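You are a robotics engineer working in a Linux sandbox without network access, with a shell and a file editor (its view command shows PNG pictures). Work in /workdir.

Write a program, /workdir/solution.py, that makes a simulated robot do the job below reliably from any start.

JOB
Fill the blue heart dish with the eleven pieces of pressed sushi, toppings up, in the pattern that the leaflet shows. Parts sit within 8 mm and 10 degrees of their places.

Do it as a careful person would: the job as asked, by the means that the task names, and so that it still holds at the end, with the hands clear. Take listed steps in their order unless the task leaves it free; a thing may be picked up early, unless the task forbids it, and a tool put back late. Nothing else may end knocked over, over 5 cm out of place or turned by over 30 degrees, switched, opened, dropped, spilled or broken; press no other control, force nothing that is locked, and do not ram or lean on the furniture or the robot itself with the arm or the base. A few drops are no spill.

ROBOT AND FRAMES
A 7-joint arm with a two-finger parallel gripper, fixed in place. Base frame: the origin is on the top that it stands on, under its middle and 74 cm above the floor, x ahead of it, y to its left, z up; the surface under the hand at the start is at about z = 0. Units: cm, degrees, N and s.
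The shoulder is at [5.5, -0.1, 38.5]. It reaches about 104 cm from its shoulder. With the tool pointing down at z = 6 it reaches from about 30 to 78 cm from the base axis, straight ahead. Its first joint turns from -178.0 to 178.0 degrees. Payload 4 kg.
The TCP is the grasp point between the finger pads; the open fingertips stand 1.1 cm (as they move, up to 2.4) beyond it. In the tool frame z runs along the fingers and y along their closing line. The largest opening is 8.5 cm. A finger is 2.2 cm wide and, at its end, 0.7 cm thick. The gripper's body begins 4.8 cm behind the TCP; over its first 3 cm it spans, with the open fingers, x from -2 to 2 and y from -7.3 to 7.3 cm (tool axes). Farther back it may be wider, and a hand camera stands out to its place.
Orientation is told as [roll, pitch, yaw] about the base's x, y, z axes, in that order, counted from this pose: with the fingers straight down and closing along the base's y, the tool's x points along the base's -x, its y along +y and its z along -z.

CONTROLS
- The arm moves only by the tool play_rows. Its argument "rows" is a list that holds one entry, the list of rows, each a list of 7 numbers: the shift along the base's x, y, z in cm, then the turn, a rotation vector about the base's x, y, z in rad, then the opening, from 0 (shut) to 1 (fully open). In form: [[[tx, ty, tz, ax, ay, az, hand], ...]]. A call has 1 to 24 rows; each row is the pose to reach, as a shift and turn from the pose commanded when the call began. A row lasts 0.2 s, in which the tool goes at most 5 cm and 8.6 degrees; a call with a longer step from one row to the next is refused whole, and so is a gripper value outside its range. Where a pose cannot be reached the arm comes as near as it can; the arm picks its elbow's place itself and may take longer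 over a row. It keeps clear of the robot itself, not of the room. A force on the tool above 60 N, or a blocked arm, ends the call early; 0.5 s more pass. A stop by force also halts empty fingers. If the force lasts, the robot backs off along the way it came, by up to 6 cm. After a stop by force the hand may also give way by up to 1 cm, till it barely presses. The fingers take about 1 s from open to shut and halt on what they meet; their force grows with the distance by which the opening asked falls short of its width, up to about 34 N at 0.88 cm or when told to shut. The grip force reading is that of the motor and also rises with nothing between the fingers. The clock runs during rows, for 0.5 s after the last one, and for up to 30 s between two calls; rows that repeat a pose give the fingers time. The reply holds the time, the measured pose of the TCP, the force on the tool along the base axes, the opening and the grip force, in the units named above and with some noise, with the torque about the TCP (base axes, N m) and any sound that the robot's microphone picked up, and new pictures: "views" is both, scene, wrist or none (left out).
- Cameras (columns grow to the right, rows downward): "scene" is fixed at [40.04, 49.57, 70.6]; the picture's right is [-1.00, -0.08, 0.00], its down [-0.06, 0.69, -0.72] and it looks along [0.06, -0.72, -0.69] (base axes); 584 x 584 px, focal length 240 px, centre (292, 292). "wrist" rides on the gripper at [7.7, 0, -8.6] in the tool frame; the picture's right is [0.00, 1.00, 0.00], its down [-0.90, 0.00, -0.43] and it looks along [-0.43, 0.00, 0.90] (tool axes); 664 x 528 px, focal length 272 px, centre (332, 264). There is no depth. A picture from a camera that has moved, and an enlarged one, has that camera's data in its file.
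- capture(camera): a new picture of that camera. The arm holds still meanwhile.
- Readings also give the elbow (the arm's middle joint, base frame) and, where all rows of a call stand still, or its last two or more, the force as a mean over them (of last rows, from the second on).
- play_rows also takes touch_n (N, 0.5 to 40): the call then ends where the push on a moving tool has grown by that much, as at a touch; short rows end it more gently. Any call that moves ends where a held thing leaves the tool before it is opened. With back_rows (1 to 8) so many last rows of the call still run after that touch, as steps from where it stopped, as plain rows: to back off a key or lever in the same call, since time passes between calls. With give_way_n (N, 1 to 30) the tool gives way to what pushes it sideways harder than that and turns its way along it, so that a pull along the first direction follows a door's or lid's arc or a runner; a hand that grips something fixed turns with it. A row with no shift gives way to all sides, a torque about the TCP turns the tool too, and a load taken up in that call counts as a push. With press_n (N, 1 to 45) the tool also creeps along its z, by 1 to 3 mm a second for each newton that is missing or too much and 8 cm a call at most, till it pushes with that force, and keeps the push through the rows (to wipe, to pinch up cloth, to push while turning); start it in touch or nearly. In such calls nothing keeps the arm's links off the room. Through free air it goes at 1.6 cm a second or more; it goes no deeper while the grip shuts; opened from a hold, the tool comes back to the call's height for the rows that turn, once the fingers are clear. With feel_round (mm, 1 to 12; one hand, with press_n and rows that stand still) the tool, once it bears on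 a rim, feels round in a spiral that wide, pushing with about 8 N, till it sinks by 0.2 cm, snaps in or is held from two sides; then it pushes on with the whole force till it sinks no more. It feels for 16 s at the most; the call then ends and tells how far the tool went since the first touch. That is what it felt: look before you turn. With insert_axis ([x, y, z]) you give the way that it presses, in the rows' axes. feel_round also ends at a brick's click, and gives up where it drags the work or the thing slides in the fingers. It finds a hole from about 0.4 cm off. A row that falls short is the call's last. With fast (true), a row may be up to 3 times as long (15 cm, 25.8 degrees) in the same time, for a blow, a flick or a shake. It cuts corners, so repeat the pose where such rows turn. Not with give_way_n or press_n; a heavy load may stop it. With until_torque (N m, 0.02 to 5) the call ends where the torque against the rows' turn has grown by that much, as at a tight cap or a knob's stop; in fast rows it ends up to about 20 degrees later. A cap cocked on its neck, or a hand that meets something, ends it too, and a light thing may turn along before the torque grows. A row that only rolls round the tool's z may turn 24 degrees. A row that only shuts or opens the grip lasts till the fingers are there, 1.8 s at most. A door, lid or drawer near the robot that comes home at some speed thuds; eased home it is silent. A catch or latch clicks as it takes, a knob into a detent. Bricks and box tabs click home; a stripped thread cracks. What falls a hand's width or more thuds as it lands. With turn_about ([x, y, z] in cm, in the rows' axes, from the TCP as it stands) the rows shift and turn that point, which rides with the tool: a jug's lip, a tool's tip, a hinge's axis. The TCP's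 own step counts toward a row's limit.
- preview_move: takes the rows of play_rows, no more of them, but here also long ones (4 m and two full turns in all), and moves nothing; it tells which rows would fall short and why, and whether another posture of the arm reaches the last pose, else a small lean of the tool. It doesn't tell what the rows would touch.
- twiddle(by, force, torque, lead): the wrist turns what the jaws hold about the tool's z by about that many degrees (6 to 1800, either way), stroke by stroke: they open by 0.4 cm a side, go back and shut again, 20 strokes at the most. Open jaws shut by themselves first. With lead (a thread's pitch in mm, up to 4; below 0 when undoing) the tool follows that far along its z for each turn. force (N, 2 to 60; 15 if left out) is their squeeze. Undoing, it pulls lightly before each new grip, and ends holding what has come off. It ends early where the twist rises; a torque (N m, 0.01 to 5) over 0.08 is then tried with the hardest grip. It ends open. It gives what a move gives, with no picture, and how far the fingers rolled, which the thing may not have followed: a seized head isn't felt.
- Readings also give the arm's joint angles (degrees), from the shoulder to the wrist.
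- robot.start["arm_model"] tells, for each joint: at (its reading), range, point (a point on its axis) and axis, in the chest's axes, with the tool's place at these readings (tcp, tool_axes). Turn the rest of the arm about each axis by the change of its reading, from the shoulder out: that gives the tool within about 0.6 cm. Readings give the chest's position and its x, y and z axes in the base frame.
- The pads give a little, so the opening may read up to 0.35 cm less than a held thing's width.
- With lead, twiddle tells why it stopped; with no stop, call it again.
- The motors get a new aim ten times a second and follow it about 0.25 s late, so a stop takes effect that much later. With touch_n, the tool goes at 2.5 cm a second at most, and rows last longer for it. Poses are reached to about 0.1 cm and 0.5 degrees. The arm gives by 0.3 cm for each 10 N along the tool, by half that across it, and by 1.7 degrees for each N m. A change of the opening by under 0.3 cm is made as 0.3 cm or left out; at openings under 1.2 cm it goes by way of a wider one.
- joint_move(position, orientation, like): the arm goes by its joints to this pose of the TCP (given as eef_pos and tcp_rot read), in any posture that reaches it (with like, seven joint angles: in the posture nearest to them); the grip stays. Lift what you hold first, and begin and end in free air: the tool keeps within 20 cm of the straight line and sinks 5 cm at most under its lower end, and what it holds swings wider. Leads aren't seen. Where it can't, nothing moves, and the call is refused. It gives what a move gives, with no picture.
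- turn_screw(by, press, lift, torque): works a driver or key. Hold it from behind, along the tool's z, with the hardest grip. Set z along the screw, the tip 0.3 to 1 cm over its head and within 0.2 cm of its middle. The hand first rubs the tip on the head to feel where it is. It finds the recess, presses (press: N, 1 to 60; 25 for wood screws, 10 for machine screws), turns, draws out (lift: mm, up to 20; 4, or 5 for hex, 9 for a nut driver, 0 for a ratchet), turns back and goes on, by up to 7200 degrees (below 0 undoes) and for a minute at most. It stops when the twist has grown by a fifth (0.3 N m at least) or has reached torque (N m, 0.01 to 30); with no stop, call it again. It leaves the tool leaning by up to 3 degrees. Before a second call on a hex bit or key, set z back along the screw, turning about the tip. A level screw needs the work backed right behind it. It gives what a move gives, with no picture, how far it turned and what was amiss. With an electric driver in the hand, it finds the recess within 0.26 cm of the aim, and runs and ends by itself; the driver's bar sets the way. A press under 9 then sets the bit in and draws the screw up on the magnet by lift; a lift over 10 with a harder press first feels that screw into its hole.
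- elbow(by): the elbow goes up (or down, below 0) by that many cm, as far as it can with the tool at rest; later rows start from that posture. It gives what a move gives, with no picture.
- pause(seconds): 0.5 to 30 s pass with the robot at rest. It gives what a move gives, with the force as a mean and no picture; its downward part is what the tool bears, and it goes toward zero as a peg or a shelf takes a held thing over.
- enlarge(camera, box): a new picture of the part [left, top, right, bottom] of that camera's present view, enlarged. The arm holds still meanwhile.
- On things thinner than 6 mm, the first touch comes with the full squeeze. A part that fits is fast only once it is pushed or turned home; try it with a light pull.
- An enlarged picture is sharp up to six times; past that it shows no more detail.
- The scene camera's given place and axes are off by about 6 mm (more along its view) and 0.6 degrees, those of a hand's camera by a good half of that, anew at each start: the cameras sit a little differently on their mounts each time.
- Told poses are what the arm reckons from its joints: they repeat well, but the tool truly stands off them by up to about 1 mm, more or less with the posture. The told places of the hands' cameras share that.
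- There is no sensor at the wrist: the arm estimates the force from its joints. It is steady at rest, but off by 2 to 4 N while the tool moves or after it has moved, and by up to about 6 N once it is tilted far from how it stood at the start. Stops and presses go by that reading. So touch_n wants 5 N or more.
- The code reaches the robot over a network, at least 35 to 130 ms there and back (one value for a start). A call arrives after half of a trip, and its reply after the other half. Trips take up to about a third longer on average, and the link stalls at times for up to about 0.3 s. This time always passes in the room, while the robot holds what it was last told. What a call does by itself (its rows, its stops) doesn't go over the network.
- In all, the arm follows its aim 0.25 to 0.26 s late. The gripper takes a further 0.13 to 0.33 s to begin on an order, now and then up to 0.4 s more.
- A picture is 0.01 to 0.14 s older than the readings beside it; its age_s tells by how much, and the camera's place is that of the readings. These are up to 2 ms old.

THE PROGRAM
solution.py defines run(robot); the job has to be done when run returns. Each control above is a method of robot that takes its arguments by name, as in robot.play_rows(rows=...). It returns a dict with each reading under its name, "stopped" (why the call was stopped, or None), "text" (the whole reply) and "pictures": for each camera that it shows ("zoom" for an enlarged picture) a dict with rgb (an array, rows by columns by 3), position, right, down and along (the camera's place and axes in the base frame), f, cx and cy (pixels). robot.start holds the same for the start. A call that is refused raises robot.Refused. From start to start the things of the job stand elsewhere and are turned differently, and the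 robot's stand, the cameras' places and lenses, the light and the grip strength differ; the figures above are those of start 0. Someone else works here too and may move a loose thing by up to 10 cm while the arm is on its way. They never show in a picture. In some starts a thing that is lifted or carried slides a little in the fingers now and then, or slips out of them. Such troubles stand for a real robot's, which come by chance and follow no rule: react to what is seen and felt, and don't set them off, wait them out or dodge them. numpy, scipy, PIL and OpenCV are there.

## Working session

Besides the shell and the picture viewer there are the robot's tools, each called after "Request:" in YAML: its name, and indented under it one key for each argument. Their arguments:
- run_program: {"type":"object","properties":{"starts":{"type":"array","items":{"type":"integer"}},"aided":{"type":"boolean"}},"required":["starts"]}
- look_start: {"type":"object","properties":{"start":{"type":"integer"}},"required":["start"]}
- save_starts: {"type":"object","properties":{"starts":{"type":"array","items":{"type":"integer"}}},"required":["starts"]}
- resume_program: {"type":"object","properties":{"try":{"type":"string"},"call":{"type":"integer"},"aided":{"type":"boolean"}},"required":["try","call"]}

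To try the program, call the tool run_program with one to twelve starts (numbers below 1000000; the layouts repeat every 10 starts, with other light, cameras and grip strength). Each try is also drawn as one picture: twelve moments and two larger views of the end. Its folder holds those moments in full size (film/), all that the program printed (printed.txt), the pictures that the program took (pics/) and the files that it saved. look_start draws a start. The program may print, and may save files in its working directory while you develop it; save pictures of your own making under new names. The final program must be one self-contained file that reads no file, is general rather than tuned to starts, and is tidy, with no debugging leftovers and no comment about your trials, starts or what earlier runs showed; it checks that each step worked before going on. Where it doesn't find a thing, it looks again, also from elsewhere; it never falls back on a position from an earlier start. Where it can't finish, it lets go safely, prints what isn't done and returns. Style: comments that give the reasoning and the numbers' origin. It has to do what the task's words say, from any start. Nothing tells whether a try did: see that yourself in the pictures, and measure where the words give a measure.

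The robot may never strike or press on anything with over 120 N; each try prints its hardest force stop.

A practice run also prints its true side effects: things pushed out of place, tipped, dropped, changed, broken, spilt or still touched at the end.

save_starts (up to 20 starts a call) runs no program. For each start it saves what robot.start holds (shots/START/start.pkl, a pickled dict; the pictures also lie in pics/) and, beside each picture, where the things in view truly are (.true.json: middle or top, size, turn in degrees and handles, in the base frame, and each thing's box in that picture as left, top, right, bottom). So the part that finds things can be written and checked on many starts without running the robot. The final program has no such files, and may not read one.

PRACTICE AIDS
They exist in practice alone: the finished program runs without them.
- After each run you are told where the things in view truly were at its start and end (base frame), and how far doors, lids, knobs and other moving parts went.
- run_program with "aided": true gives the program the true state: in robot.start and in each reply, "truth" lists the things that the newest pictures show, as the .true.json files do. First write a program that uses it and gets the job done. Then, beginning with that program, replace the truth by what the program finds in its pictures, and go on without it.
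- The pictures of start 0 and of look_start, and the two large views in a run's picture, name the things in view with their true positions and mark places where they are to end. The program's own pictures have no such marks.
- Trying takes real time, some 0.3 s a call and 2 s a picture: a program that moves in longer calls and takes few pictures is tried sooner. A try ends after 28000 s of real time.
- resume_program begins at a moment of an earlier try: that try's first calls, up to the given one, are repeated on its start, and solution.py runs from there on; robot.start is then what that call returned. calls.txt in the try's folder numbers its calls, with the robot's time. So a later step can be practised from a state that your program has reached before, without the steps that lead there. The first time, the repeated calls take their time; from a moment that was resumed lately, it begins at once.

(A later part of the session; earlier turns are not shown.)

```bash
cd /workdir && cat solution.py | sed -n 1,420p
```

```text
"""Fills the heart dish with the eleven pieces of sushi, in the leaflet's pattern and order.

All measuring is done with the wrist camera, whose true mount is first found from the dish. Each
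piece is measured just before it is picked, again in the hand over its slot, and once more after
it is let go. A piece that is not where it should be is searched for, pushed into the open if it
is hemmed in, stood up on a tray if it has fallen over, and fetched anew. Units are cm and degrees.
"""
from collections import namedtuple
from contextlib import suppress
from itertools import chain, combinations, product

import cv2
import numpy as np
from scipy.ndimage import gaussian_filter, gaussian_filter1d, maximum_filter
from scipy.optimize import least_squares, minimize
from scipy.spatial.distance import cdist
from scipy.spatial.transform import Rotation

# ---------------------------------------------------------------- the things

# Sizes of the pieces, the dish and the trays, all of which stand on the table at z = 0.
HEIGHT, SLAB, BEVEL = 2.3, 0.6, 0.12     # a piece, the topping on it, the topping's rounded top edge
OVERHANG = 0.1                           # by how much the topping stands proud of the rice all round
RIM_Z, FLOOR_Z, TRAY_Z = 2.1, 0.8, 0.4
SHAPE = dict(salmon="fan", tuna="fan", cucumber="bar", radish="square", egg="square", nori="square")
PERIOD = dict(fan=360, bar=180, square=90, dish=360)      # turn after which a shape looks the same

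# The toppings' hue (degrees), least saturation and range of brightness. The ranges are wide, as the sun
# bleaches the pale toppings and turns salmon yellow; they only have to tell apart those of one shape.
LOOKS = dict(tuna=(-30, 5, 0.2, 0.35, 1.0), salmon=(5, 68, 0.06, 0.5, 1.0), cucumber=(50, 130, 0.15, 0.2, 1.0),
             egg=(33, 75, 0.12, 0.52, 1.0), radish=(-95, -20, 0.08, 0.33, 1.0), nori=(20, 215, 0.0, 0.0, 0.52))
# Their colours in white light, which serve until a piece of the kind has been seen from close by.
PLAIN_RGB = dict(tuna=(0.82, 0.4, 0.42), salmon=(0.93, 0.62, 0.44), egg=(0.9, 0.78, 0.4), cucumber=(0.52, 0.68, 0.33),
                 radish=(0.8, 0.56, 0.75), nori=(0.2, 0.2, 0.18), rice=(0.75, 0.6, 0.58))
RANDOM = np.random.default_rng(0)


def unit(deg):
    return np.stack([np.cos(np.radians(deg)), np.sin(np.radians(deg))], -1)


def wrap(deg, period=360):
    return (deg + period / 2) % period - period / 2


def turn(v, deg):
    c, s = unit(deg)
    return np.asarray(v, float) @ np.array([[c, s], [-s, c]])


def flat(xy, z, yaw):
    """A pose is x, y, z of a thing's top face, its yaw, and its tilts about the base's x and y."""
    return np.array([xy[0], xy[1], z, yaw, 0.0, 0.0])


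def tilt(pose):
    return np.hypot(pose[4], pose[5])


def place(points, pose):
    """Points of a thing (z = 0 on its top face) in the base frame."""
    local = np.c_[turn(points[:, :2], pose[3]), points[:, 2]]
    return pose[:3] + Rotation.from_rotvec([pose[4], pose[5], 0], degrees=True).apply(local)


# Points along a top edge, their outward normals, and what sort of edge each lies on.
Outline = namedtuple("Outline", "points normals sort")
FREE, SUNK, RIM, SEAM = range(4)  # a piece in the open or between others, the dish, topping on rice


def trace(line, step, sort):
    """Even samples along a closed counter-clockwise line."""
    line = np.vstack([line, line[:1]])
    way = np.r_[0, np.cumsum(np.linalg.norm(np.diff(line, axis=0), axis=1))]
    at = np.linspace(0, way[-1], int(way[-1] / step), endpoint=False)
    points = np.stack([np.interp(at, way, line[:, 0]), np.interp(at, way, line[:, 1]), 0 * at], 1)
    along = np.roll(points, -1, 0) - np.roll(points, 1, 0)
    normals = np.cross(along / np.linalg.norm(along, axis=1, keepdims=True), [0, 0, 1])
    return Outline(points, normals, np.full(len(at), sort))


def rounded(core):
    """A piece is a convex core grown by its corner radius, 0.49."""
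    out = unit(np.arange(0.5, 360))
    return trace(core[np.argmax(out @ core.T, 1)] + 0.49 * out, 0.15, FREE)


# The heart is a 9.9 square (3 x 3 cells of 3.3) with half discs on its +x and +y sides. Its frame
# sits in the square's middle. The rim's outer edge runs 0.57 outside of that figure.
CELL, LOBE = 3.3, 4.95
LOBE_EDGE = [LOBE, 0] + (LOBE + 0.57) * unit(np.linspace(-90, 84.2, 90))
CORNERS = np.array([[1, 1], [-1, 1], [-1, -1], [1, -1]])
OUTLINE = dict(
    square=rounded(CORNERS * [1.05, 1.05]),      # 3.1 x 3.1
    bar=rounded(CORNERS * [2.7, 1.05]),          # 6.4 x 3.1
    # A quarter disc in a 4.7 box, the apex towards -x, -y.
    fan=rounded(np.vstack([[-1.85, -1.85], -2.45 + 4.35 * unit(np.linspace(7.9, 82.1, 40))])),
    dish=trace(np.vstack([[-LOBE - 0.57] * 2, LOBE_EDGE, LOBE_EDGE[::-1, ::-1]]), 0.25, RIM))


def sunk(shape):
    return OUTLINE[shape]._replace(sort=OUTLINE[shape].sort * 0 + SUNK)


def depth_in(shape, pose, xy):
    """How far points lie inside a piece's footprint; below 0 outside of it."""
    points, normals, _ = OUTLINE[shape]
    local = turn(xy - pose[:2], -pose[3])
    return np.min((points * normals).sum(1) - local @ normals[:, :2].T, -1)


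# Points all over a piece, their outward normals times the area each stands for, and which are rice.
Skin = namedtuple("Skin", "points areas rice")


def skin(shape):
    points, normals, _ = (part[::3] for part in OUTLINE[shape])          # 0.45 apart
    grid = np.array(list(product(np.arange(-7, 8) * 0.44, repeat=2)))
    face = np.pad(grid[depth_in(shape, np.zeros(6), grid) > 0.1], ((0, 0), (0, 1)))
    parts = [(face - [0, 0, z], 0 * face + [0, 0, way * 0.44 ** 2]) for z, way in ((0, 1), (HEIGHT, -1))]
    levels = np.r_[0, SLAB / 2, np.linspace(SLAB, HEIGHT, 5)]
    parts += [(points - [0, 0, (a + b) / 2], normals * 0.45 * (b - a)) for a, b in zip(levels, levels[1:])]
    points, areas = map(np.vstack, zip(*parts))
    return Skin(points, areas, points[:, 2] < -SLAB)


SKIN = {shape: skin(shape) for shape in ("fan", "bar", "square")}


# ---------------------------------------------------------------- seeing

CAMERA_AT = np.array([7.7, 0.0, -8.6])           # the wrist camera and its axes in the tool frame
CAMERA_AXES = np.array([[0, 1, 0], [-0.903, 0, -0.43], [-0.43, 0, 0.903]])
PAD_HALF = 1.1                                   # half a finger's width


def fingertip(gap):
    """How far the tips stand beyond the TCP: they swing on 5.67 cm links, 1.1 when fully open."""
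    return np.sqrt(5.67 ** 2 - (gap / 2 - 0.55) ** 2) - 3.22


def lookup(image, pixels):
    return cv2.remap(image, pixels.astype(np.float32), None, cv2.INTER_LINEAR, borderMode=cv2.BORDER_REPLICATE)


def edge_field(image):
    """Each edge as a vector at twice the angle of its normal, and of about one length whatever its
    contrast. Summed along an outline, edges on it add up, and stripes and grain cancel out."""
    gx, gy = (np.atleast_3d(cv2.Sobel(image, -1, k, 1 - k)) / 8 for k in (1, 0))
    field = np.stack([(gx * gx - gy * gy).sum(2), 2 * (gx * gy).sum(2)], -1)
    return field / (np.linalg.norm(field, axis=2, keepdims=True) + 2.5 ** 2)     # less is the camera's noise


def colour_cast(picture):
    """The camera's white. The leaflet, the walls and the steel tray are neutral, and the palest things
    about; but where they are overexposed they tell nothing."""
    rgb = cv2.GaussianBlur(np.asarray(picture["rgb"], np.float32) / 255, (0, 0), 2).reshape(-1, 3)
    rgb = rgb[rgb.max(1) < 0.95]
    white = rgb[rgb.min(1) >= np.percentile(rgb.min(1), 90)].mean(0)
    return (white / white.max()).clip(0.75)


class View:
    """A wrist picture. mount is the camera's shift (cm) and turn (degrees) from its told place."""

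    def __init__(self, picture, mount, white, gap):
        self.rgb = (np.asarray(picture["rgb"], np.float32) / 255 / white).clip(0, 1)
        self.lab = cv2.cvtColor(self.rgb, cv2.COLOR_RGB2Lab)
        self.f, self.centre = picture["f"], np.array([picture["cx"], picture["cy"]]) - 0.5
        self.eye = np.array(picture["position"], float)
        self.axes = np.array([picture["right"], picture["down"], picture["along"]])
        self.mount, self.gap = mount, gap

    def project(self, points, mount=None):
        mount = self.mount if mount is None else mount
        q = (points - self.eye) @ self.axes.T - mount[:3]
        q = q + np.cross(np.radians(mount[3:]), q)
        return self.centre + self.f * q[..., :2] / np.maximum(q[..., 2:], 1e-3)

    def rays(self, pixels):
        q = np.c_[(pixels - self.centre) / self.f, np.ones(len(pixels))]
        return (q - np.cross(np.radians(self.mount[3:]), q)) @ self.axes

    def scale(self, point):
        """Pixels per cm at a point."""
        return self.f / max((point - self.eye) @ self.axes[2], 1)

    def inside(self, pixels):
        return ((pixels > 1) & (pixels < np.array(self.rgb.shape[1::-1]) - 2)).all(-1)

    def shows(self, points, blockers=()):
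        """Which points are in the picture, and behind neither the gripper nor a (shape, pose)."""
        seen = self.inside(self.project(points))
        eye = CAMERA_AT + self.mount[:3] @ CAMERA_AXES
        ray = CAMERA_AT + (points - self.eye) @ self.axes.T @ CAMERA_AXES - eye
        for x in (PAD_HALF, 0, -PAD_HALF):       # where the ray passes the fingers
            share = (x - eye[0]) / np.minimum(ray[..., 0], -1e-6)
            beside = np.abs(eye[1] + share * ray[..., 1]) - self.gap / 2
            back = fingertip(self.gap) + 0.1 - (eye[2] + share * ray[..., 2])
            finger = (beside > 0.1) & (back > 0) & (beside < 1.0 + 0.9 * back)
            seen &= (share > 1) | ~(finger | (back > 5))
        for shape, pose in blockers:
            for z in pose[2] - np.array([BEVEL, HEIGHT / 2, HEIGHT]):
                share = (self.eye[2] - z) / (self.eye[2] - points[..., 2:])
                passing = self.eye[:2] + share * (points[..., :2] - self.eye[:2])
                seen &= (share[..., 0] > 0.99) | (depth_in(shape, pose, passing) < -0.05)
        return seen

    def coloured_like(self, kind, pose, burnt=False):
        """Whether the top at a pose has that topping's colour; with burnt, an overexposed one passes."""
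        points = OUTLINE[SHAPE[kind]].points
        middle = points.mean(0)
        inner = np.vstack([middle + k * (points - middle) for k in (0.3, 0.55, 0.8)])
        rgb = lookup(self.rgb, self.project(place(inner, pose))[None])[0]
        whiteness = rgb.min(1)           # glare has the lamp's hue, so only the quarter with the least of it counts
        mean = rgb[whiteness <= np.percentile(whiteness, 25)].mean(0)
        hue, saturation, value = cv2.cvtColor(mean[None, None], cv2.COLOR_RGB2HSV)[0, 0]
        low, high, least, darkest, brightest = LOOKS[kind]
        hue_fits = (hue - low) % 360 <= high - low or (kind == "nori" and saturation < 0.08)
        return darkest <= value <= brightest and (hue_fits and saturation >= least or burnt and value > 0.97)

    def samples(self, shape, pose):
        """The colours that a piece shows: those of its topping and those of its rice."""
        points, areas, rice = SKIN[shape]
        at = place(points, pose)
        out, ray = place(points + areas, pose) - at, self.eye - at
        facing = (out * ray).sum(1) > 0.25 * np.linalg.norm(out, axis=1) * np.linalg.norm(ray, axis=1)
        rgb = lookup(self.rgb, self.project(at)[None])[0]
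        return [rgb[facing & self.shows(at) & (rice == part)] for part in (False, True)]

    def search(self, shape, middle, half, z, least=0.4):
        """Scores and poses within half of middle where the shape's outline shows at height z, the best
        first. The picture is redrawn as seen from straight above, and the outline slid over it."""
        points, normals, _ = OUTLINE[shape]
        cell, step = (0.22, 3) if shape == "dish" else (0.16 if half < 20 else 0.2, 6)
        r = int(np.linalg.norm(points, axis=1).max() / cell) + 1
        ticks = np.arange(-int(half / cell) - r, int(half / cell) + r + 1) * cell
        grid = np.stack([*np.meshgrid(middle[0] + ticks, middle[1] + ticks), np.full((len(ticks),) * 2, z)], -1)
        blur = max(0.5, 0.5 * cell * self.f / (self.eye[2] - z))
        top = lookup(cv2.GaussianBlur(self.lab, (0, 0), blur), self.project(grid))
        if shape == "dish":
            top = 2 * np.clip(6 - top[..., 2], 0, 22)            # blueness alone
        field = cv2.GaussianBlur(edge_field(top) * self.shows(grid)[..., None], (0, 0), 0.8)
        yaws, scores = np.arange(0, PERIOD[shape], step), []
        for yaw in yaws:
            stamp = np.zeros((2 * r + 1, 2 * r + 1, 2), np.float32)
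            cols, rows = (np.round(turn(points[:, :2], yaw) / cell).astype(int) + r).T
            angles = np.degrees(np.arctan2(normals[:, 1], normals[:, 0])) + yaw
            np.add.at(stamp, (rows, cols), unit(2 * angles) / len(points))
            scores.append(cv2.matchTemplate(field, stamp, cv2.TM_CCORR))
        best, which = np.max(scores, 0), np.argmax(scores, 0)
        peaks = np.argwhere((best == maximum_filter(best, 9)) & (best > least))
        peaks = sorted(peaks, key=lambda p: -best[p[0], p[1]])
        return [(best[i, j], flat(grid[i + r, j + r], z, yaws[which[i, j]])) for i, j in peaks]


ACROSS = np.arange(-100, 101) * 0.01             # offsets at which an edge is sought


class Edges:
    """The edges that a view shows near an outline, as a strength at each offset from each point."""

    def __init__(self, view, outline, pose, blockers):
        points, normals, sort = outline
        top = place(points, pose)
        up = place(points + [0, 0, 1], pose) - top
        facing = ((place(points + normals, pose) - top) * (view.eye - top)).sum(1)
        facing /= np.maximum((up * (view.eye - top)).sum(1), 1e-3)
        # Where a side face is turned to the camera, the colour ends at the foot of that face: for a
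        # piece at the seam with the rice, for the dish in its own shadow, which is of no use.
        sort = np.where((sort == FREE) & (facing > 0), SEAM, sort)
        points = points - np.outer(np.choose(sort, [BEVEL, BEVEL, 0, SLAB]), [0, 0, 1])
        seen = view.shows(place(points, pose), blockers) & ((sort != RIM) | (facing < 0.03))
        self.view, self.points, self.normals = view, points[seen], normals[seen]
        self.strength = np.zeros((seen.sum(), len(ACROSS)))
        self.at = view.project(place(self.points, pose))
        along = view.project(place(self.points + 0.01 * np.cross([0, 0, 1], self.normals), pose)) - self.at
        along /= np.linalg.norm(along, axis=1, keepdims=True)
        self.across = turn(along, 90)
        self.scale = view.scale(pose[:3])
        if not seen.any():
            return
        grid = self.at[:, None] + self.scale * ACROSS[:, None] * self.across[:, None]
        profile = np.mean([lookup(view.lab, grid + self.scale * k * along[:, None])
                           for k in np.linspace(-0.06, 0.06, 5)], 0)
        blur = max(0.025, 0.8 / self.scale) / 0.01
        profile = np.dstack([profile, np.linalg.norm(profile[..., 1:], axis=2)])
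        light, red, yellow, chroma = np.moveaxis(gaussian_filter1d(profile, blur, axis=1, order=1) * blur, 2, 0)
        # Any change of colour may be a piece's edge. But rice is paler than each topping, and at the
        # rim blue gives way to the table's yellow: that tells these edges from others beside them.
        change = np.sqrt(light ** 2 + red ** 2 + yellow ** 2)
        slope = np.choose(sort[seen][:, None], [change, change, 2 * yellow, 0.4 * light - 0.7 * chroma]).clip(0)
        peak = (slope == maximum_filter(slope, (1, 5))) & view.inside(grid)
        self.strength = peak * slope ** 2 / (slope ** 2 + 2.0 ** 2)          # grain stays under 2 Lab units

    def offsets(self, pose, mount=None):
        return ((self.view.project(place(self.points, pose), mount) - self.at) * self.across).sum(1) / self.scale

    def nearness(self, pose):
        return match(self.strength, self.offsets(pose), max(0.06, 1.3 / self.scale))[2]

    def support(self, pose):
        """The share of the outline that has an edge right on it. A scrap of outline proves little."""
        return self.nearness(pose).sum() / max(len(self.points), 40)

    def weakest_side(self, pose):
        """The support on the side that has the least. A side that hardly shows counts as a fair one."""
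        weights = (self.normals[:, :2] @ unit(np.arange(0, 360, 15)).T).clip(0) ** 2
        return np.min((self.nearness(pose) @ weights + 2 * 0.7) / (weights.sum(0) + 2))


def match(strength, offsets, width):
    """For each point: the offset of the edge within about width of it, its weight, and its nearness."""
    weight = strength * np.exp(-0.5 * ((ACROSS - offsets[:, None]) / width) ** 2)
    total = weight.sum(1)
    return weight @ ACROSS / (total + 1e-9), total / (total + 0.15), weight.max(1, initial=0)


GUESSES = RANDOM.uniform(-2, 2, (4000, 6))


def snap(views, outline, pose, spread, blockers=()):
    """Fits an outline to the edges in the views; returns its pose and its median support in them.

    spread says how far the pose may be off: one figure for each entry, or rows of directions.
    Guesses within twice that pick the right edges, and least squares on those edges does the rest."""
    free = np.diag(spread)[np.nonzero(spread)[0]] if np.ndim(spread) == 1 else np.asarray(spread)
    moved = np.zeros(len(free))
    for widths in ((0.1, 0.08, 0.06, 0.05, 0.04, 0.04), (0.05, 0.04, 0.04)):
        sets = [Edges(view, outline, pose, blockers) for view in views]
        slopes = np.vstack([np.stack([e.offsets(pose + 0.01 * d) / 0.01 for d in free], 1) for e in sets])
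        strength = np.vstack([e.strength for e in sets])
        if len(strength) < 10:
            return pose, 0.0
        starts = np.zeros((1, len(free)))
        if not moved.any():
            wide = gaussian_filter1d(maximum_filter(strength, (1, 11)), 5, axis=1)
            guesses = GUESSES[:, :len(free)]
            cells = np.clip(np.round(guesses @ slopes.T / 0.01).astype(int) + len(ACROSS) // 2, 0, len(ACROSS) - 1)
            merit = wide[np.arange(len(wide)), cells].mean(1) - 0.004 * (guesses ** 2).sum(1)
            starts = guesses[np.argsort(-merit)[:6]]
        results = []
        for x in starts:
            for width in widths:
                target, weight, near = match(strength, slopes @ x, width)
                weighted = slopes.T * weight / (4 * width) ** 2      # neighbouring points share their errors
                x = np.linalg.solve(np.eye(len(x)) + weighted @ slopes, weighted @ target - moved)
            results.append((near.mean() - 0.004 * x @ x, x))
        x = max(results, key=lambda result: result[0])[1]
        pose, moved = pose + x @ free, moved + x
    return pose, np.median([e.support(pose) for e in sets])


def fit_mount(views, dish):
    """The camera mount and the dish's pose that make all views of the dish agree, and the worst misfit."""
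    found = []
    for view in views:
        for _, start in view.search("dish", dish[:2], 1.5, RIM_Z)[:1]:
            own, support = snap([view], OUTLINE["dish"], start, [0.25, 0.25, 0.5, 1.5, 0.3, 0.3])
            edges = Edges(view, OUTLINE["dish"], own, ())
            target, weight, _ = match(edges.strength, edges.offsets(own), 0.04)
            if support > 0.7 and len(weight) > 80:
                found.append((edges, target, np.sqrt(weight / weight.sum())))

    def misfits(x, chosen):
        return [(e.offsets(flat(x, RIM_Z, x[2]), x[3:]) - target) * weight for e, target, weight in chosen]

    def fit(chosen):
        # A view is good to some 0.015 cm; the mount is off by some 0.4 cm and 0.4 degrees.
        x = least_squares(lambda x: np.concatenate([m / 0.015 for m in misfits(x, chosen)] + [x[3:] / 0.4]),
                          np.r_[dish[[0, 1, 3]], np.zeros(6)]).x
        return x[3:], flat(x, RIM_Z, x[2]), max(map(np.linalg.norm, misfits(x, chosen)))

    # Glare on the rim can spoil a view, so one may be left out; but all of them count if they agree.
    fits = [fit(chosen) for count in (len(views), len(views) - 1) for chosen in combinations(found, count)]
    return min(fits, key=lambda result: max(result[2], 0.03), default=(None, None, np.inf))


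def find_leaflet(views):
    """The leaflet's plane (a normal towards the robot, and its offset) from print that two views share, or None."""
    sift, features, points = cv2.SIFT_create(), [], []
    for view in views:
        keys, marks = sift.detectAndCompute((view.lab[..., 0] * 2.55).astype(np.uint8), None)
        if len(keys) > 1:
            features.append((view.eye + view.mount[:3] @ view.axes, view.rays(cv2.KeyPoint_convert(keys)), marks))
    for (eye, rays, marks), (eye2, rays2, marks2) in combinations(features, 2):
        for best, second in cv2.BFMatcher().knnMatch(marks, marks2, k=2):
            if best.distance < 0.75 * second.distance:
                pair = np.c_[rays[best.queryIdx], -rays2[best.trainIdx]]
                way, miss = np.linalg.lstsq(pair, eye2 - eye, rcond=None)[:2]
                point = eye + way[0] * pair[:, 0]
                if miss.sum() < 0.2 ** 2 and 5 < point[2] < 28:          # the rays meet, above the food
                    points.append(point)
    plane, most = None, 12
    for _ in range(300 if len(points) > most else 0):
        a, b, c = RANDOM.choice(points, 3, replace=False)
        normal = np.cross(b - a, c - a)
        normal *= np.sign(-normal[:2] @ a[:2]) / (np.linalg.norm(normal) + 1e-9)
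        count = (np.abs((points - a) @ normal) < 0.4).sum()
        if count > most and 0.2 < normal[2] < 0.7:       # it leans back by some 30 degrees
            plane, most = (normal, normal @ a), count
    return plane


# ---------------------------------------------------------------- finding a fallen piece

# A fallen piece may lie any way up, so it is found by its colours and not by its top's outline.
RARE = 2e-5                                      # the least frequency of a colour, for none is impossible


def cells(lab):
    return tuple(np.moveaxis(((lab + [0, 64, 64]) / [8, 2, 2]).astype(int).clip(0, 79), -1, 0))


def frequencies(lab):
    counts = np.zeros((13, 80, 80))
    np.add.at(counts, cells(lab), 1 / max(len(lab), 1))
    return gaussian_filter(counts, 0.8, mode="nearest")
```

```bash
cd /workdir && for s in 500 502 508; do echo "== $s"; cut -c1-90 runs/060_start$s/calls.txt | awk '{print}' | head -12; ls runs/060_start$s/pics | wc -l; done; ls runs/060_start501/pics | wc -l; sed -n 900,1491p solution.py | head -330
```

```text
== 500
1 4.0 s play_rows
2 4.0 s capture
3 8.0 s play_rows
4 8.1 s capture
5 11.1 s play_rows
6 11.2 s capture
7 14.9 s play_rows
8 14.9 s enlarge
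9 16.7 s play_rows
10 16.7 s enlarge
11 18.1 s play_rows
12 18.1 s enlarge
226
== 502
1 3.3 s play_rows
2 3.3 s capture
3 7.4 s play_rows
4 7.5 s capture
5 10.6 s play_rows
6 10.6 s capture
7 14.2 s play_rows
8 14.2 s enlarge
9 16.1 s play_rows
10 16.1 s enlarge
11 17.5 s play_rows
12 17.6 s enlarge
228
== 508
1 2.1 s play_rows
2 2.1 s capture
3 5.3 s play_rows
4 5.3 s capture
5 9.0 s play_rows
6 9.1 s capture
7 12.2 s play_rows
8 12.3 s capture
9 15.7 s play_rows
10 15.7 s enlarge
11 17.4 s play_rows
12 17.5 s enlarge
220
204

    def missing(self):
        """The kinds that have more free slots than known loose pieces."""
        return [kind for kind in SHAPE if len(self.loose[kind]) < len(self.wanted(kind))]

    def ground(self, xy, but=None):
        """The height of the highest thing known to lie under each point, but for the piece at that pose."""
        room = self.dish_room(xy)
        height = np.select([room > 0.25, room > -0.6], [FLOOR_Z, RIM_Z], TRAY_Z)
        for kind, pose in self.known():
            if pose is but or np.linalg.norm(xy - pose[:2], axis=1).min() > 4.5:
                continue
            if tilt(pose) == 0:
                height = np.maximum(height, pose[2] * (depth_in(SHAPE[kind], pose, xy) > -0.2))
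            else:
                body = place(SKIN[SHAPE[kind]].points, pose)
                height = np.maximum(height, (body[:, 2] * (cdist(xy, body[:, :2]) < 0.4)).max(1))
        return height

    def learn_colours(self, view, kind, pose):
        for name, samples in zip((kind, "rice"), view.samples(SHAPE[kind], pose)):
            self.colours[name].append(samples)

    def palettes(self):
        return {name: palette(samples) for name, samples in self.colours.items()}

    # -- looking round

    def stations(self, near=None):
        """Pictures from high up, one after another: the five main ones first, or those nearest a place."""
        arm, spots = self.arm, list(STATIONS)
        if near is not None:
            spots.sort(key=lambda xy: np.linalg.norm(xy - near))
        elif azimuth(arm.tool) > azimuth(spots[2]):
            spots[:5] = spots[4::-1]
        swing = 90 * arm.hand()          # the picture's long side lies radially
        for xy in spots:
            arm.travel(arm.over(xy, HIGH, swing), HIGH, gap=FULL_GAP, step=4.5)
            yield arm.look()

    def find_dish(self, near=None):
        """Looks round until two views agree on the dish, as they do not on its picture in the leaflet."""
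        views, sightings = [], []
        for view in self.stations(near):
            views.append(view)
            # A full dish shows little blue and scores only some 0.3, so its rim has to fit all the better.
            for score, start in view.search("dish", view.eye[:2], 22, RIM_Z, least=0.25)[:1]:
                if snap([view], OUTLINE["dish"], start, [0.25, 0.25, 0.5, 1.5, 0, 0])[1] > max(0.55, 1 - score):
                    sightings.append(start)
            for a, b in combinations(sightings[::-1], 2):
                if np.linalg.norm(a[:2] - b[:2]) < 2 and abs(wrap(a[3] - b[3])) < 10:
                    self.dish = a
                    return views
        raise GiveUp("the dish is not to be found")

    def calibrate(self):
        """Finds the camera's true mount from the dish, seen from two sides, two heights and aside."""
        arm = self.arm
        for _ in range(3):
            middle, hand, views = self.dish_middle(), arm.hand(), []
            for aside, z, swing in ((9, 28, 90), (-9, 28, 90), (0, 15, 90), (0, 17, 0), (0, 15, -90)):
                arm.travel(arm.over(middle[:2] + hand * aside * unit(azimuth(middle) + 90), z, hand * swing), z)
                views.append(arm.look(middle, 12))
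            mount, dish, misfit = fit_mount(views, self.dish)
            if misfit < 0.05:            # more means that the dish was moved meanwhile
                arm.mount[:], self.dish = mount, dish
                return
            self.find_dish(middle[:2])
        raise GiveUp("the views of the dish do not agree")

    def sightings(self, view, least):
        """The missing pieces that a view seems to show on the trays, with an outline's score of at least that."""
        found = [(score, shape, pose) for shape in SKIN
                 for score, pose in view.search(shape, view.eye[:2], 33, TRAY_Z + HEIGHT, least)]
        found.sort(key=lambda f: -f[0])
        return [Sighting(kind, pose, score, view.eye) for rank, (score, shape, pose) in enumerate(found)
                for kind in self.missing() if SHAPE[kind] == shape and view.coloured_like(kind, pose)
                and self.dish_room(pose[:2]) < -1 and all(depth_in(s, p, pose[:2]) < -1 for _, s, p in found[:rank])]

    def note(self, sighting):
        if sighting.kind in self.missing() and not self.is_taken(sighting.pose[:2], 1):
            self.loose[sighting.kind].append(sighting.pose)
            self.tray_places.append(sighting.pose[:2])

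    def survey(self, views):
        """Looks round until each free slot has a piece. A piece counts once two views agree on it
        at a piece's height, which those printed on the upright leaflet never do."""
        clear, seen = [], []
        for view in chain(views, self.stations()):
            seen.append(view)
            for sighting in self.sightings(view, 0.62):
                if any(agree(sighting, other) for other in clear):
                    self.note(sighting)
                clear.append(sighting)
            if not self.missing():
                break
        self.leaflet = find_leaflet(seen[:8])
        # A sunlit piece on the steel tray shows only part of its outline. So does a tray's corner, or print at
        # the leaflet's foot; but the piece does so in more views. Mere chance scores 0.3.
        faint = [s for view in seen if self.missing() for s in self.sightings(view, 0.38)
                 if self.leaflet is None or s.pose[:3] @ self.leaflet[0] > self.leaflet[1] + 3]
        votes = np.array([sum(other.score - 0.3 for other in faint if agree(s, other)) for s in faint])
        for k in np.argsort(-votes)[:(votes > 0.5).sum()]:
            self.note(faint[k])

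    def look_at_dish(self, first_swing=None):
        """Measures the dish anew from above, and returns that view."""
        arm = self.arm
        for swing in (first_swing, -70, 70, 0):
            arm.travel(arm.over(self.dish_middle()[:2], 16, swing), 12)
            arm.mind_posture()
            view = arm.look(self.dish_middle(), 11.5)
            dish, support = snap([view], OUTLINE["dish"], self.dish, [0.25, 0.25, 0, 1.5, 0, 0], self.blockers())
            if support > 0.62:           # glare or a fallen piece may hide a third of the rim
                self.dish = dish
                return view
            self.find_dish(self.dish[:2])
        raise GiveUp("the dish does not show clearly")

    def in_slot(self, number, pose):
        """A piece's pose in the dish's frame if it sits in that slot, with a margin on 8 mm and 10 degrees."""
        kind, xy, yaw = SLOTS[number]
        local = turn(pose[:2] - self.dish[:2], -self.dish[3])
        off = wrap(pose[3] - self.dish[3] - yaw, PERIOD[SHAPE[kind]])
        sits = np.linalg.norm(local - xy) < 0.65 and abs(off) < 8 and abs(pose[2] - TOP_Z) < 0.3 and tilt(pose) < 6
        return flat(local, TOP_Z, yaw + off) if sits else None

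    def inspect(self, numbers):
        """Checks the pieces in these slots. Glare may hide one, so a doubt gets looks from other sides."""
        found, hand = {}, self.arm.hand()
        for swing in (None, -70 * hand, 0, 70 * hand):
            view = self.look_at_dish(swing)
            for number in set(numbers) - set(found):
                kind = SLOTS[number].kind
                pose, support = snap([view], sunk(SHAPE[kind]), self.slot_pose(number), [0.3, 0.3, 0, 4, 0, 0])
                local = self.in_slot(number, pose)
                # A bar that has slid along itself keeps its long edges, but one end gets 0.4 at most.
                slid = SHAPE[kind] == "bar" and Edges(view, sunk("bar"), pose, ()).weakest_side(pose) < 0.45
                if local is not None and support > SURE and not slid and view.coloured_like(kind, pose, burnt=True):
                    found[number] = local
            if len(found) == len(numbers):
                break
        self.filled = found

    def is_down(self, aslant, number):
        """From above, a piece that rests on an edge looks much like one that is down. In a view from aslant
        its outline is elsewhere, or its rice shows; of a true top a fifth at most passes for that."""
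        kind, pose = SLOTS[number].kind, in_dish(self.dish, self.filled[number])
        pose, support = snap([aslant], sunk(SHAPE[kind]), pose, [0.06, 0.06, 0, 0.5, 0, 0])
        return support > 0.6 and rice_share(aslant, self.palettes(), kind, pose) < 0.35

    # -- fetching a piece

    def strain(self, tool):
        """The cost of a pose for the arm."""
        swing, reach, axes = abs(tool[3] - azimuth(tool)), np.linalg.norm(tool[:2] - AXIS), tool_axes(tool)
        wrist = tool[:3] - WRIST_BACK * axes[:, 2]
        # A wound-up hand, and near the base the camera towards it.
        cost = (swing / 90) ** 4 + 100 * (swing > 168) + 0.1 * max(0, swing - 50) * max(0, 24 - reach)
        # A wrist too near the base, also once the hand has drawn back, or leant aside: both swing the elbow out.
        cost += 100 * max(0, WRIST_LEAST - min(np.linalg.norm(wrist_from_axis(t)) for t in (tool, drawn_back(tool, 5))))
        cost += (turn(wrist[:2] - AXIS, -azimuth(tool))[1] / 8) ** 4
        # Far from the food there may be a wall.
        cost += 20 * max(0, np.linalg.norm(wrist[:2] - [tool[:2], self.nearest_food(wrist[:2])], axis=1).min() - ROAM)
        if self.leaflet is not None:     # the hand keeps 2 cm from it, and the wrist, which is thicker, 7
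            normal, offset = self.leaflet
            room = min(((tool[:3] + BODY @ axes.T) @ normal).min() - 2, wrist @ normal - 7)
            cost += np.clip(8 * (offset - room), 0, 30)  # no veto, since the plane is wider than the leaflet
        return cost

    def lowest_tips(self, shape, pose, side):
        """How far down the open fingers can go beside a piece: to just over what lies under them."""
        inner = HOLD[shape].width / 2
        feet = np.array([[x, s * y] for x in np.linspace(-PAD_HALF, PAD_HALF, 5) for s in (-1, 1)
                         for y in np.linspace(inner, inner + PLAY / 2 + 0.9, 4)])
        return max(self.ground(pose[:2] + turn(HOLD[shape].at + turn(feet, side), pose[3]), pose).max(), FLOOR_Z) + 0.13

    def plan(self, pose, number):
        """The grasps that take a piece to a slot, the easiest first. The pitch stays, so the piece stays level."""
        shape, grasps = SHAPE[SLOTS[number].kind], []
        for side, spin in product(HOLD[shape].sides, range(0, 360, PERIOD[shape])):
            end = self.slot_pose(number, spin)
            # A deep grip is the safer, but where the tips must stay over the neighbours the piece
            # has that much further to drop. Squares are light and hold at less.
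            deepest = 1.6 if self.lowest_tips(shape, end, side) < TOP_Z else 1.15 if shape == "square" else 1.35
            room = pose[2] - self.lowest_tips(shape, pose, side)
            for pitch in range(-32, 33, 2):
                depth = min(deepest, room - dip(pitch))
                cost = sum(self.strain(tool_for(shape, p, side, pitch, depth)) for p in (pose, end))
                cost += abs(pitch) / 2 + 10 * (deepest - depth) + 100 * (depth < 0.7)
                grasps.append(Grasp(cost, side, pitch, depth, spin))
        return sorted(grasps)

    def try_out(self, pose, number):
        """The easiest grasp for which the arm reaches both ends, or None."""
        shape = SHAPE[SLOTS[number].kind]
        for grasp in self.plan(pose, number)[:40]:
            ends = [tool_for(shape, p, *grasp[1:4]) for p in (pose, self.slot_pose(number, grasp.spin))]
            ways = [drawn_back(end, rise) for end in ends for rise in (9, 0, 9)]
            if grasp.cost < TOO_HARD and self.arm.reaches(ways, HOLD[shape].width + PLAY):
                return grasp
        return None

    def choose(self):
        """The next slot, and the piece for it that also leaves the other slot of its kind a good one.
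        Among pieces of one shape the leaflet leaves the order free, so an awkward one can wait."""
        free = [k for k in range(len(SLOTS)) if k not in self.filled]
        for number in [k for k in free if SHAPE[SLOTS[k].kind] == SHAPE[SLOTS[free[0]].kind]]:
            kind = SLOTS[number].kind
            poses, later = self.loose[kind], [k for k in self.wanted(kind) if k != number]
            costs = np.array([self.plan(pose, number)[0].cost for pose in poses])
            rest = [min((self.plan(p, k)[0].cost for k in later for p in poses if p is not pose), default=0)
                    for pose in poses]
            if min(costs) < TOO_HARD:
                return number, poses.pop(np.argmin(np.where(costs < TOO_HARD, costs + rest, np.inf)))
        return free[0], self.loose[SLOTS[free[0]].kind].pop(0)

    def spot(self, view, kind, near, half):
        """The loose piece of that kind that shows nearest to a pose, or None. Strong light burns a pale topping
        out and merges it with the steel tray, so a third of an outline will do for one just where it should be."""
        shape = SHAPE[kind]
        starts = [(pose, False) for _, pose in view.search(shape, near[:2], half, near[2], least=0.56)]
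        starts += [(pose, True) for _, pose in view.search(shape, near[:2], 2, near[2], least=0.25)[:1]
                   if np.linalg.norm(pose[:2] - near[:2]) < 0.6 and abs(wrap(pose[3] - near[3], PERIOD[shape])) < 10]
        for start, expected in sorted(starts, key=lambda s: np.linalg.norm(s[0][:2] - near[:2])):
            if view.coloured_like(kind, start, burnt=expected) and not self.is_taken(start[:2], 1):
                pose, support = snap([view], OUTLINE[shape], start, [0.15, 0.15, 0.25, 3, 0, 0], self.blockers())
                if support > (0.3 if expected else 0.6):
                    pose[3] = near[3] + wrap(pose[3] - near[3], PERIOD[shape])
                    return pose
        return None

    def close_in(self, number, pose):
        """Comes to rest just over a piece. Someone may be moving it, so it has to show at the same
        place from further up and from there. Returns its pose and the grasp, or None."""
        arm, kind = self.arm, SLOTS[number].kind
        shape = SHAPE[kind]
        for _ in range(6):
            self.trail[kind] = [pose[:2]]
            grasp = self.try_out(pose, number)
            if grasp is None:
                return None
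            arm.travel(drawn_back(tool_for(shape, pose, *grasp[1:4]), 11), 12, gap=HOLD[shape].width + PLAY)
            before, pose = pose, self.spot(arm.look(), kind, pose, 10.5)
            if pose is None:
                return None
            if np.linalg.norm(pose[:2] - before[:2]) > 0.7 or abs(pose[3] - before[3]) > 12:
                continue
            arm.go(drawn_back(tool_for(shape, pose, *grasp[1:4]), 4))
            view = arm.look(pose[:3], 5)
            closer = self.spot(view, kind, pose, 2)
            if closer is not None and np.linalg.norm(closer[:2] - pose[:2]) < 0.4:
                self.learn_colours(view, kind, closer)
                return closer, grasp
        return None

    def pick(self, shape, tool, width, rise, spare):
        """Goes down from rise over a pose, or to within spare of it, and closes until the motor feels the piece."""
        arm = self.arm
        if not arm.go(drawn_back(tool, rise), step=2):
            return False
        if not arm.go(tool, step=1, touch_n=8):          # a tray's rim, say
            arm.go(drawn_back(arm.tool, 0.4), step=1)
        if np.linalg.norm(arm.tool[:3] - tool[:3]) < spare:
            for squeeze in np.arange(SQUEEZE[shape], 0.41, 0.05):        # a piece may be dented, and so narrower
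                arm.go(arm.tool, gap=width - squeeze)
                if arm.feels():
                    self.home, arm.lost_at = arm.tool, []
                    return True
                arm.go(arm.tool, gap=width + PLAY)       # the jaws make no steps under 0.3
        arm.go(drawn_back(arm.tool, rise), step=2)
        return False

    # -- setting it in

    def in_hand(self, view, kind, expected, side):
        """The held piece's pose, or None. The pads keep it centred and narrow it by up to 0.3; it
        mainly slides down, and may turn."""
        shape, ahead, across = SHAPE[kind], unit(self.arm.tool[3]), unit(self.arm.tool[3] + 90)
        points, normals, sort = OUTLINE[shape]
        line = np.r_[unit(side + 90), 0]
        inwards = np.outer((points - [*HOLD[shape].at, 0]) @ line, line) / HOLD[shape].width
        spread = [[*(0.12 * ahead), 0, 0, 0, 0], [*(0.1 * across), 0, 0, 0, 0], [0, 0, 0.45, 0, 0, 0],
                  [0, 0, 0, 3, 0, 0], [0, 0, 0, 0, *(2 * across)]]
        pose, support = max((snap([view], Outline(points - by * inwards, normals, sort), expected, spread)
                             for by in (0.05, 0.17, 0.3)), key=lambda fit: fit[1])
        if support > 0.6 and view.coloured_like(kind, pose, burnt=True):
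            self.learn_colours(view, kind, pose)
            return pose
        if not self.arm.feels():
            self.home = None
        # If the light hides the piece time after time, it is set in by feel; the check after that remains.
        return expected if self.home is not None and self.failures > 1 else None

    def dish_under_hand(self, view, held):
        """The dish's pose from what shows of its rim and its pieces, or None if it has been moved."""
        parts = [OUTLINE["dish"]]
        for number, local in self.filled.items():
            points, normals, sort = OUTLINE[SHAPE[SLOTS[number].kind]]
            parts.append((place(points, shifted(local, 0, 0, -RIM_Z)), place(normals, flat((0, 0), 0, local[3])), sort))
        whole = Outline(*map(np.concatenate, zip(*parts)))
        dish, support = snap([view], whole, self.dish, [0.08, 0.08, 0, 0.3, 0, 0], self.blockers() + [held])
        # Fingers and shadows cost some support, but a dish that stands elsewhere gets 0.3 at most.
        return dish if support > 0.35 else self.dish if self.failures > 1 else None

    def measure(self, kind, expected, side):
        """The held piece's pose and the dish's; None if either is not where it should be."""
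        held = self.in_hand(self.arm.look(expected[:3], 5), kind, expected, side)
        dish = None if held is None else self.dish_under_hand(self.arm.look(), (SHAPE[kind], held))
        return (None, None) if dish is None else (held, dish)

    def set_in(self, number, grasp, depth):
        """Carries the held piece to its slot and lets go. False if it is still held, or was lost."""
        arm, kind = self.arm, SLOTS[number].kind
        shape = SHAPE[kind]
        local = best_place(number, self.filled) + [0, 0, 0, grasp.spin, 0, 0]
        expected = at_height(in_dish(self.dish, local), CARRY_TIPS + dip(grasp.pitch) + depth)
        hover = tool_for(shape, expected, grasp.side, grasp.pitch, depth)
        self.trail[kind] = list(np.linspace(hover[:2], arm.tool[:2], 3))
        arm.go(shifted(arm.tool, 0, 0, 1), step=1)
        if not arm.go(drawn_back(arm.tool, max(0, hover[2] - arm.tool[2])), hover, step=3):
            return False
        held, dish = self.measure(kind, shifted(expected, 0, 0, -0.25), grasp.side)
        if held is None:
            return False
        target = in_dish(dish, local)
        twist = target[3] - held[3]
        tips = self.lowest_tips(shape, target, grasp.side)
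        down = min(CARRY_TIPS - max(tips, RIM_Z + 0.13), held[2] - TOP_Z - 0.1)
        xy = target[:2] + turn(hover[:2] - held[:2], twist)
```

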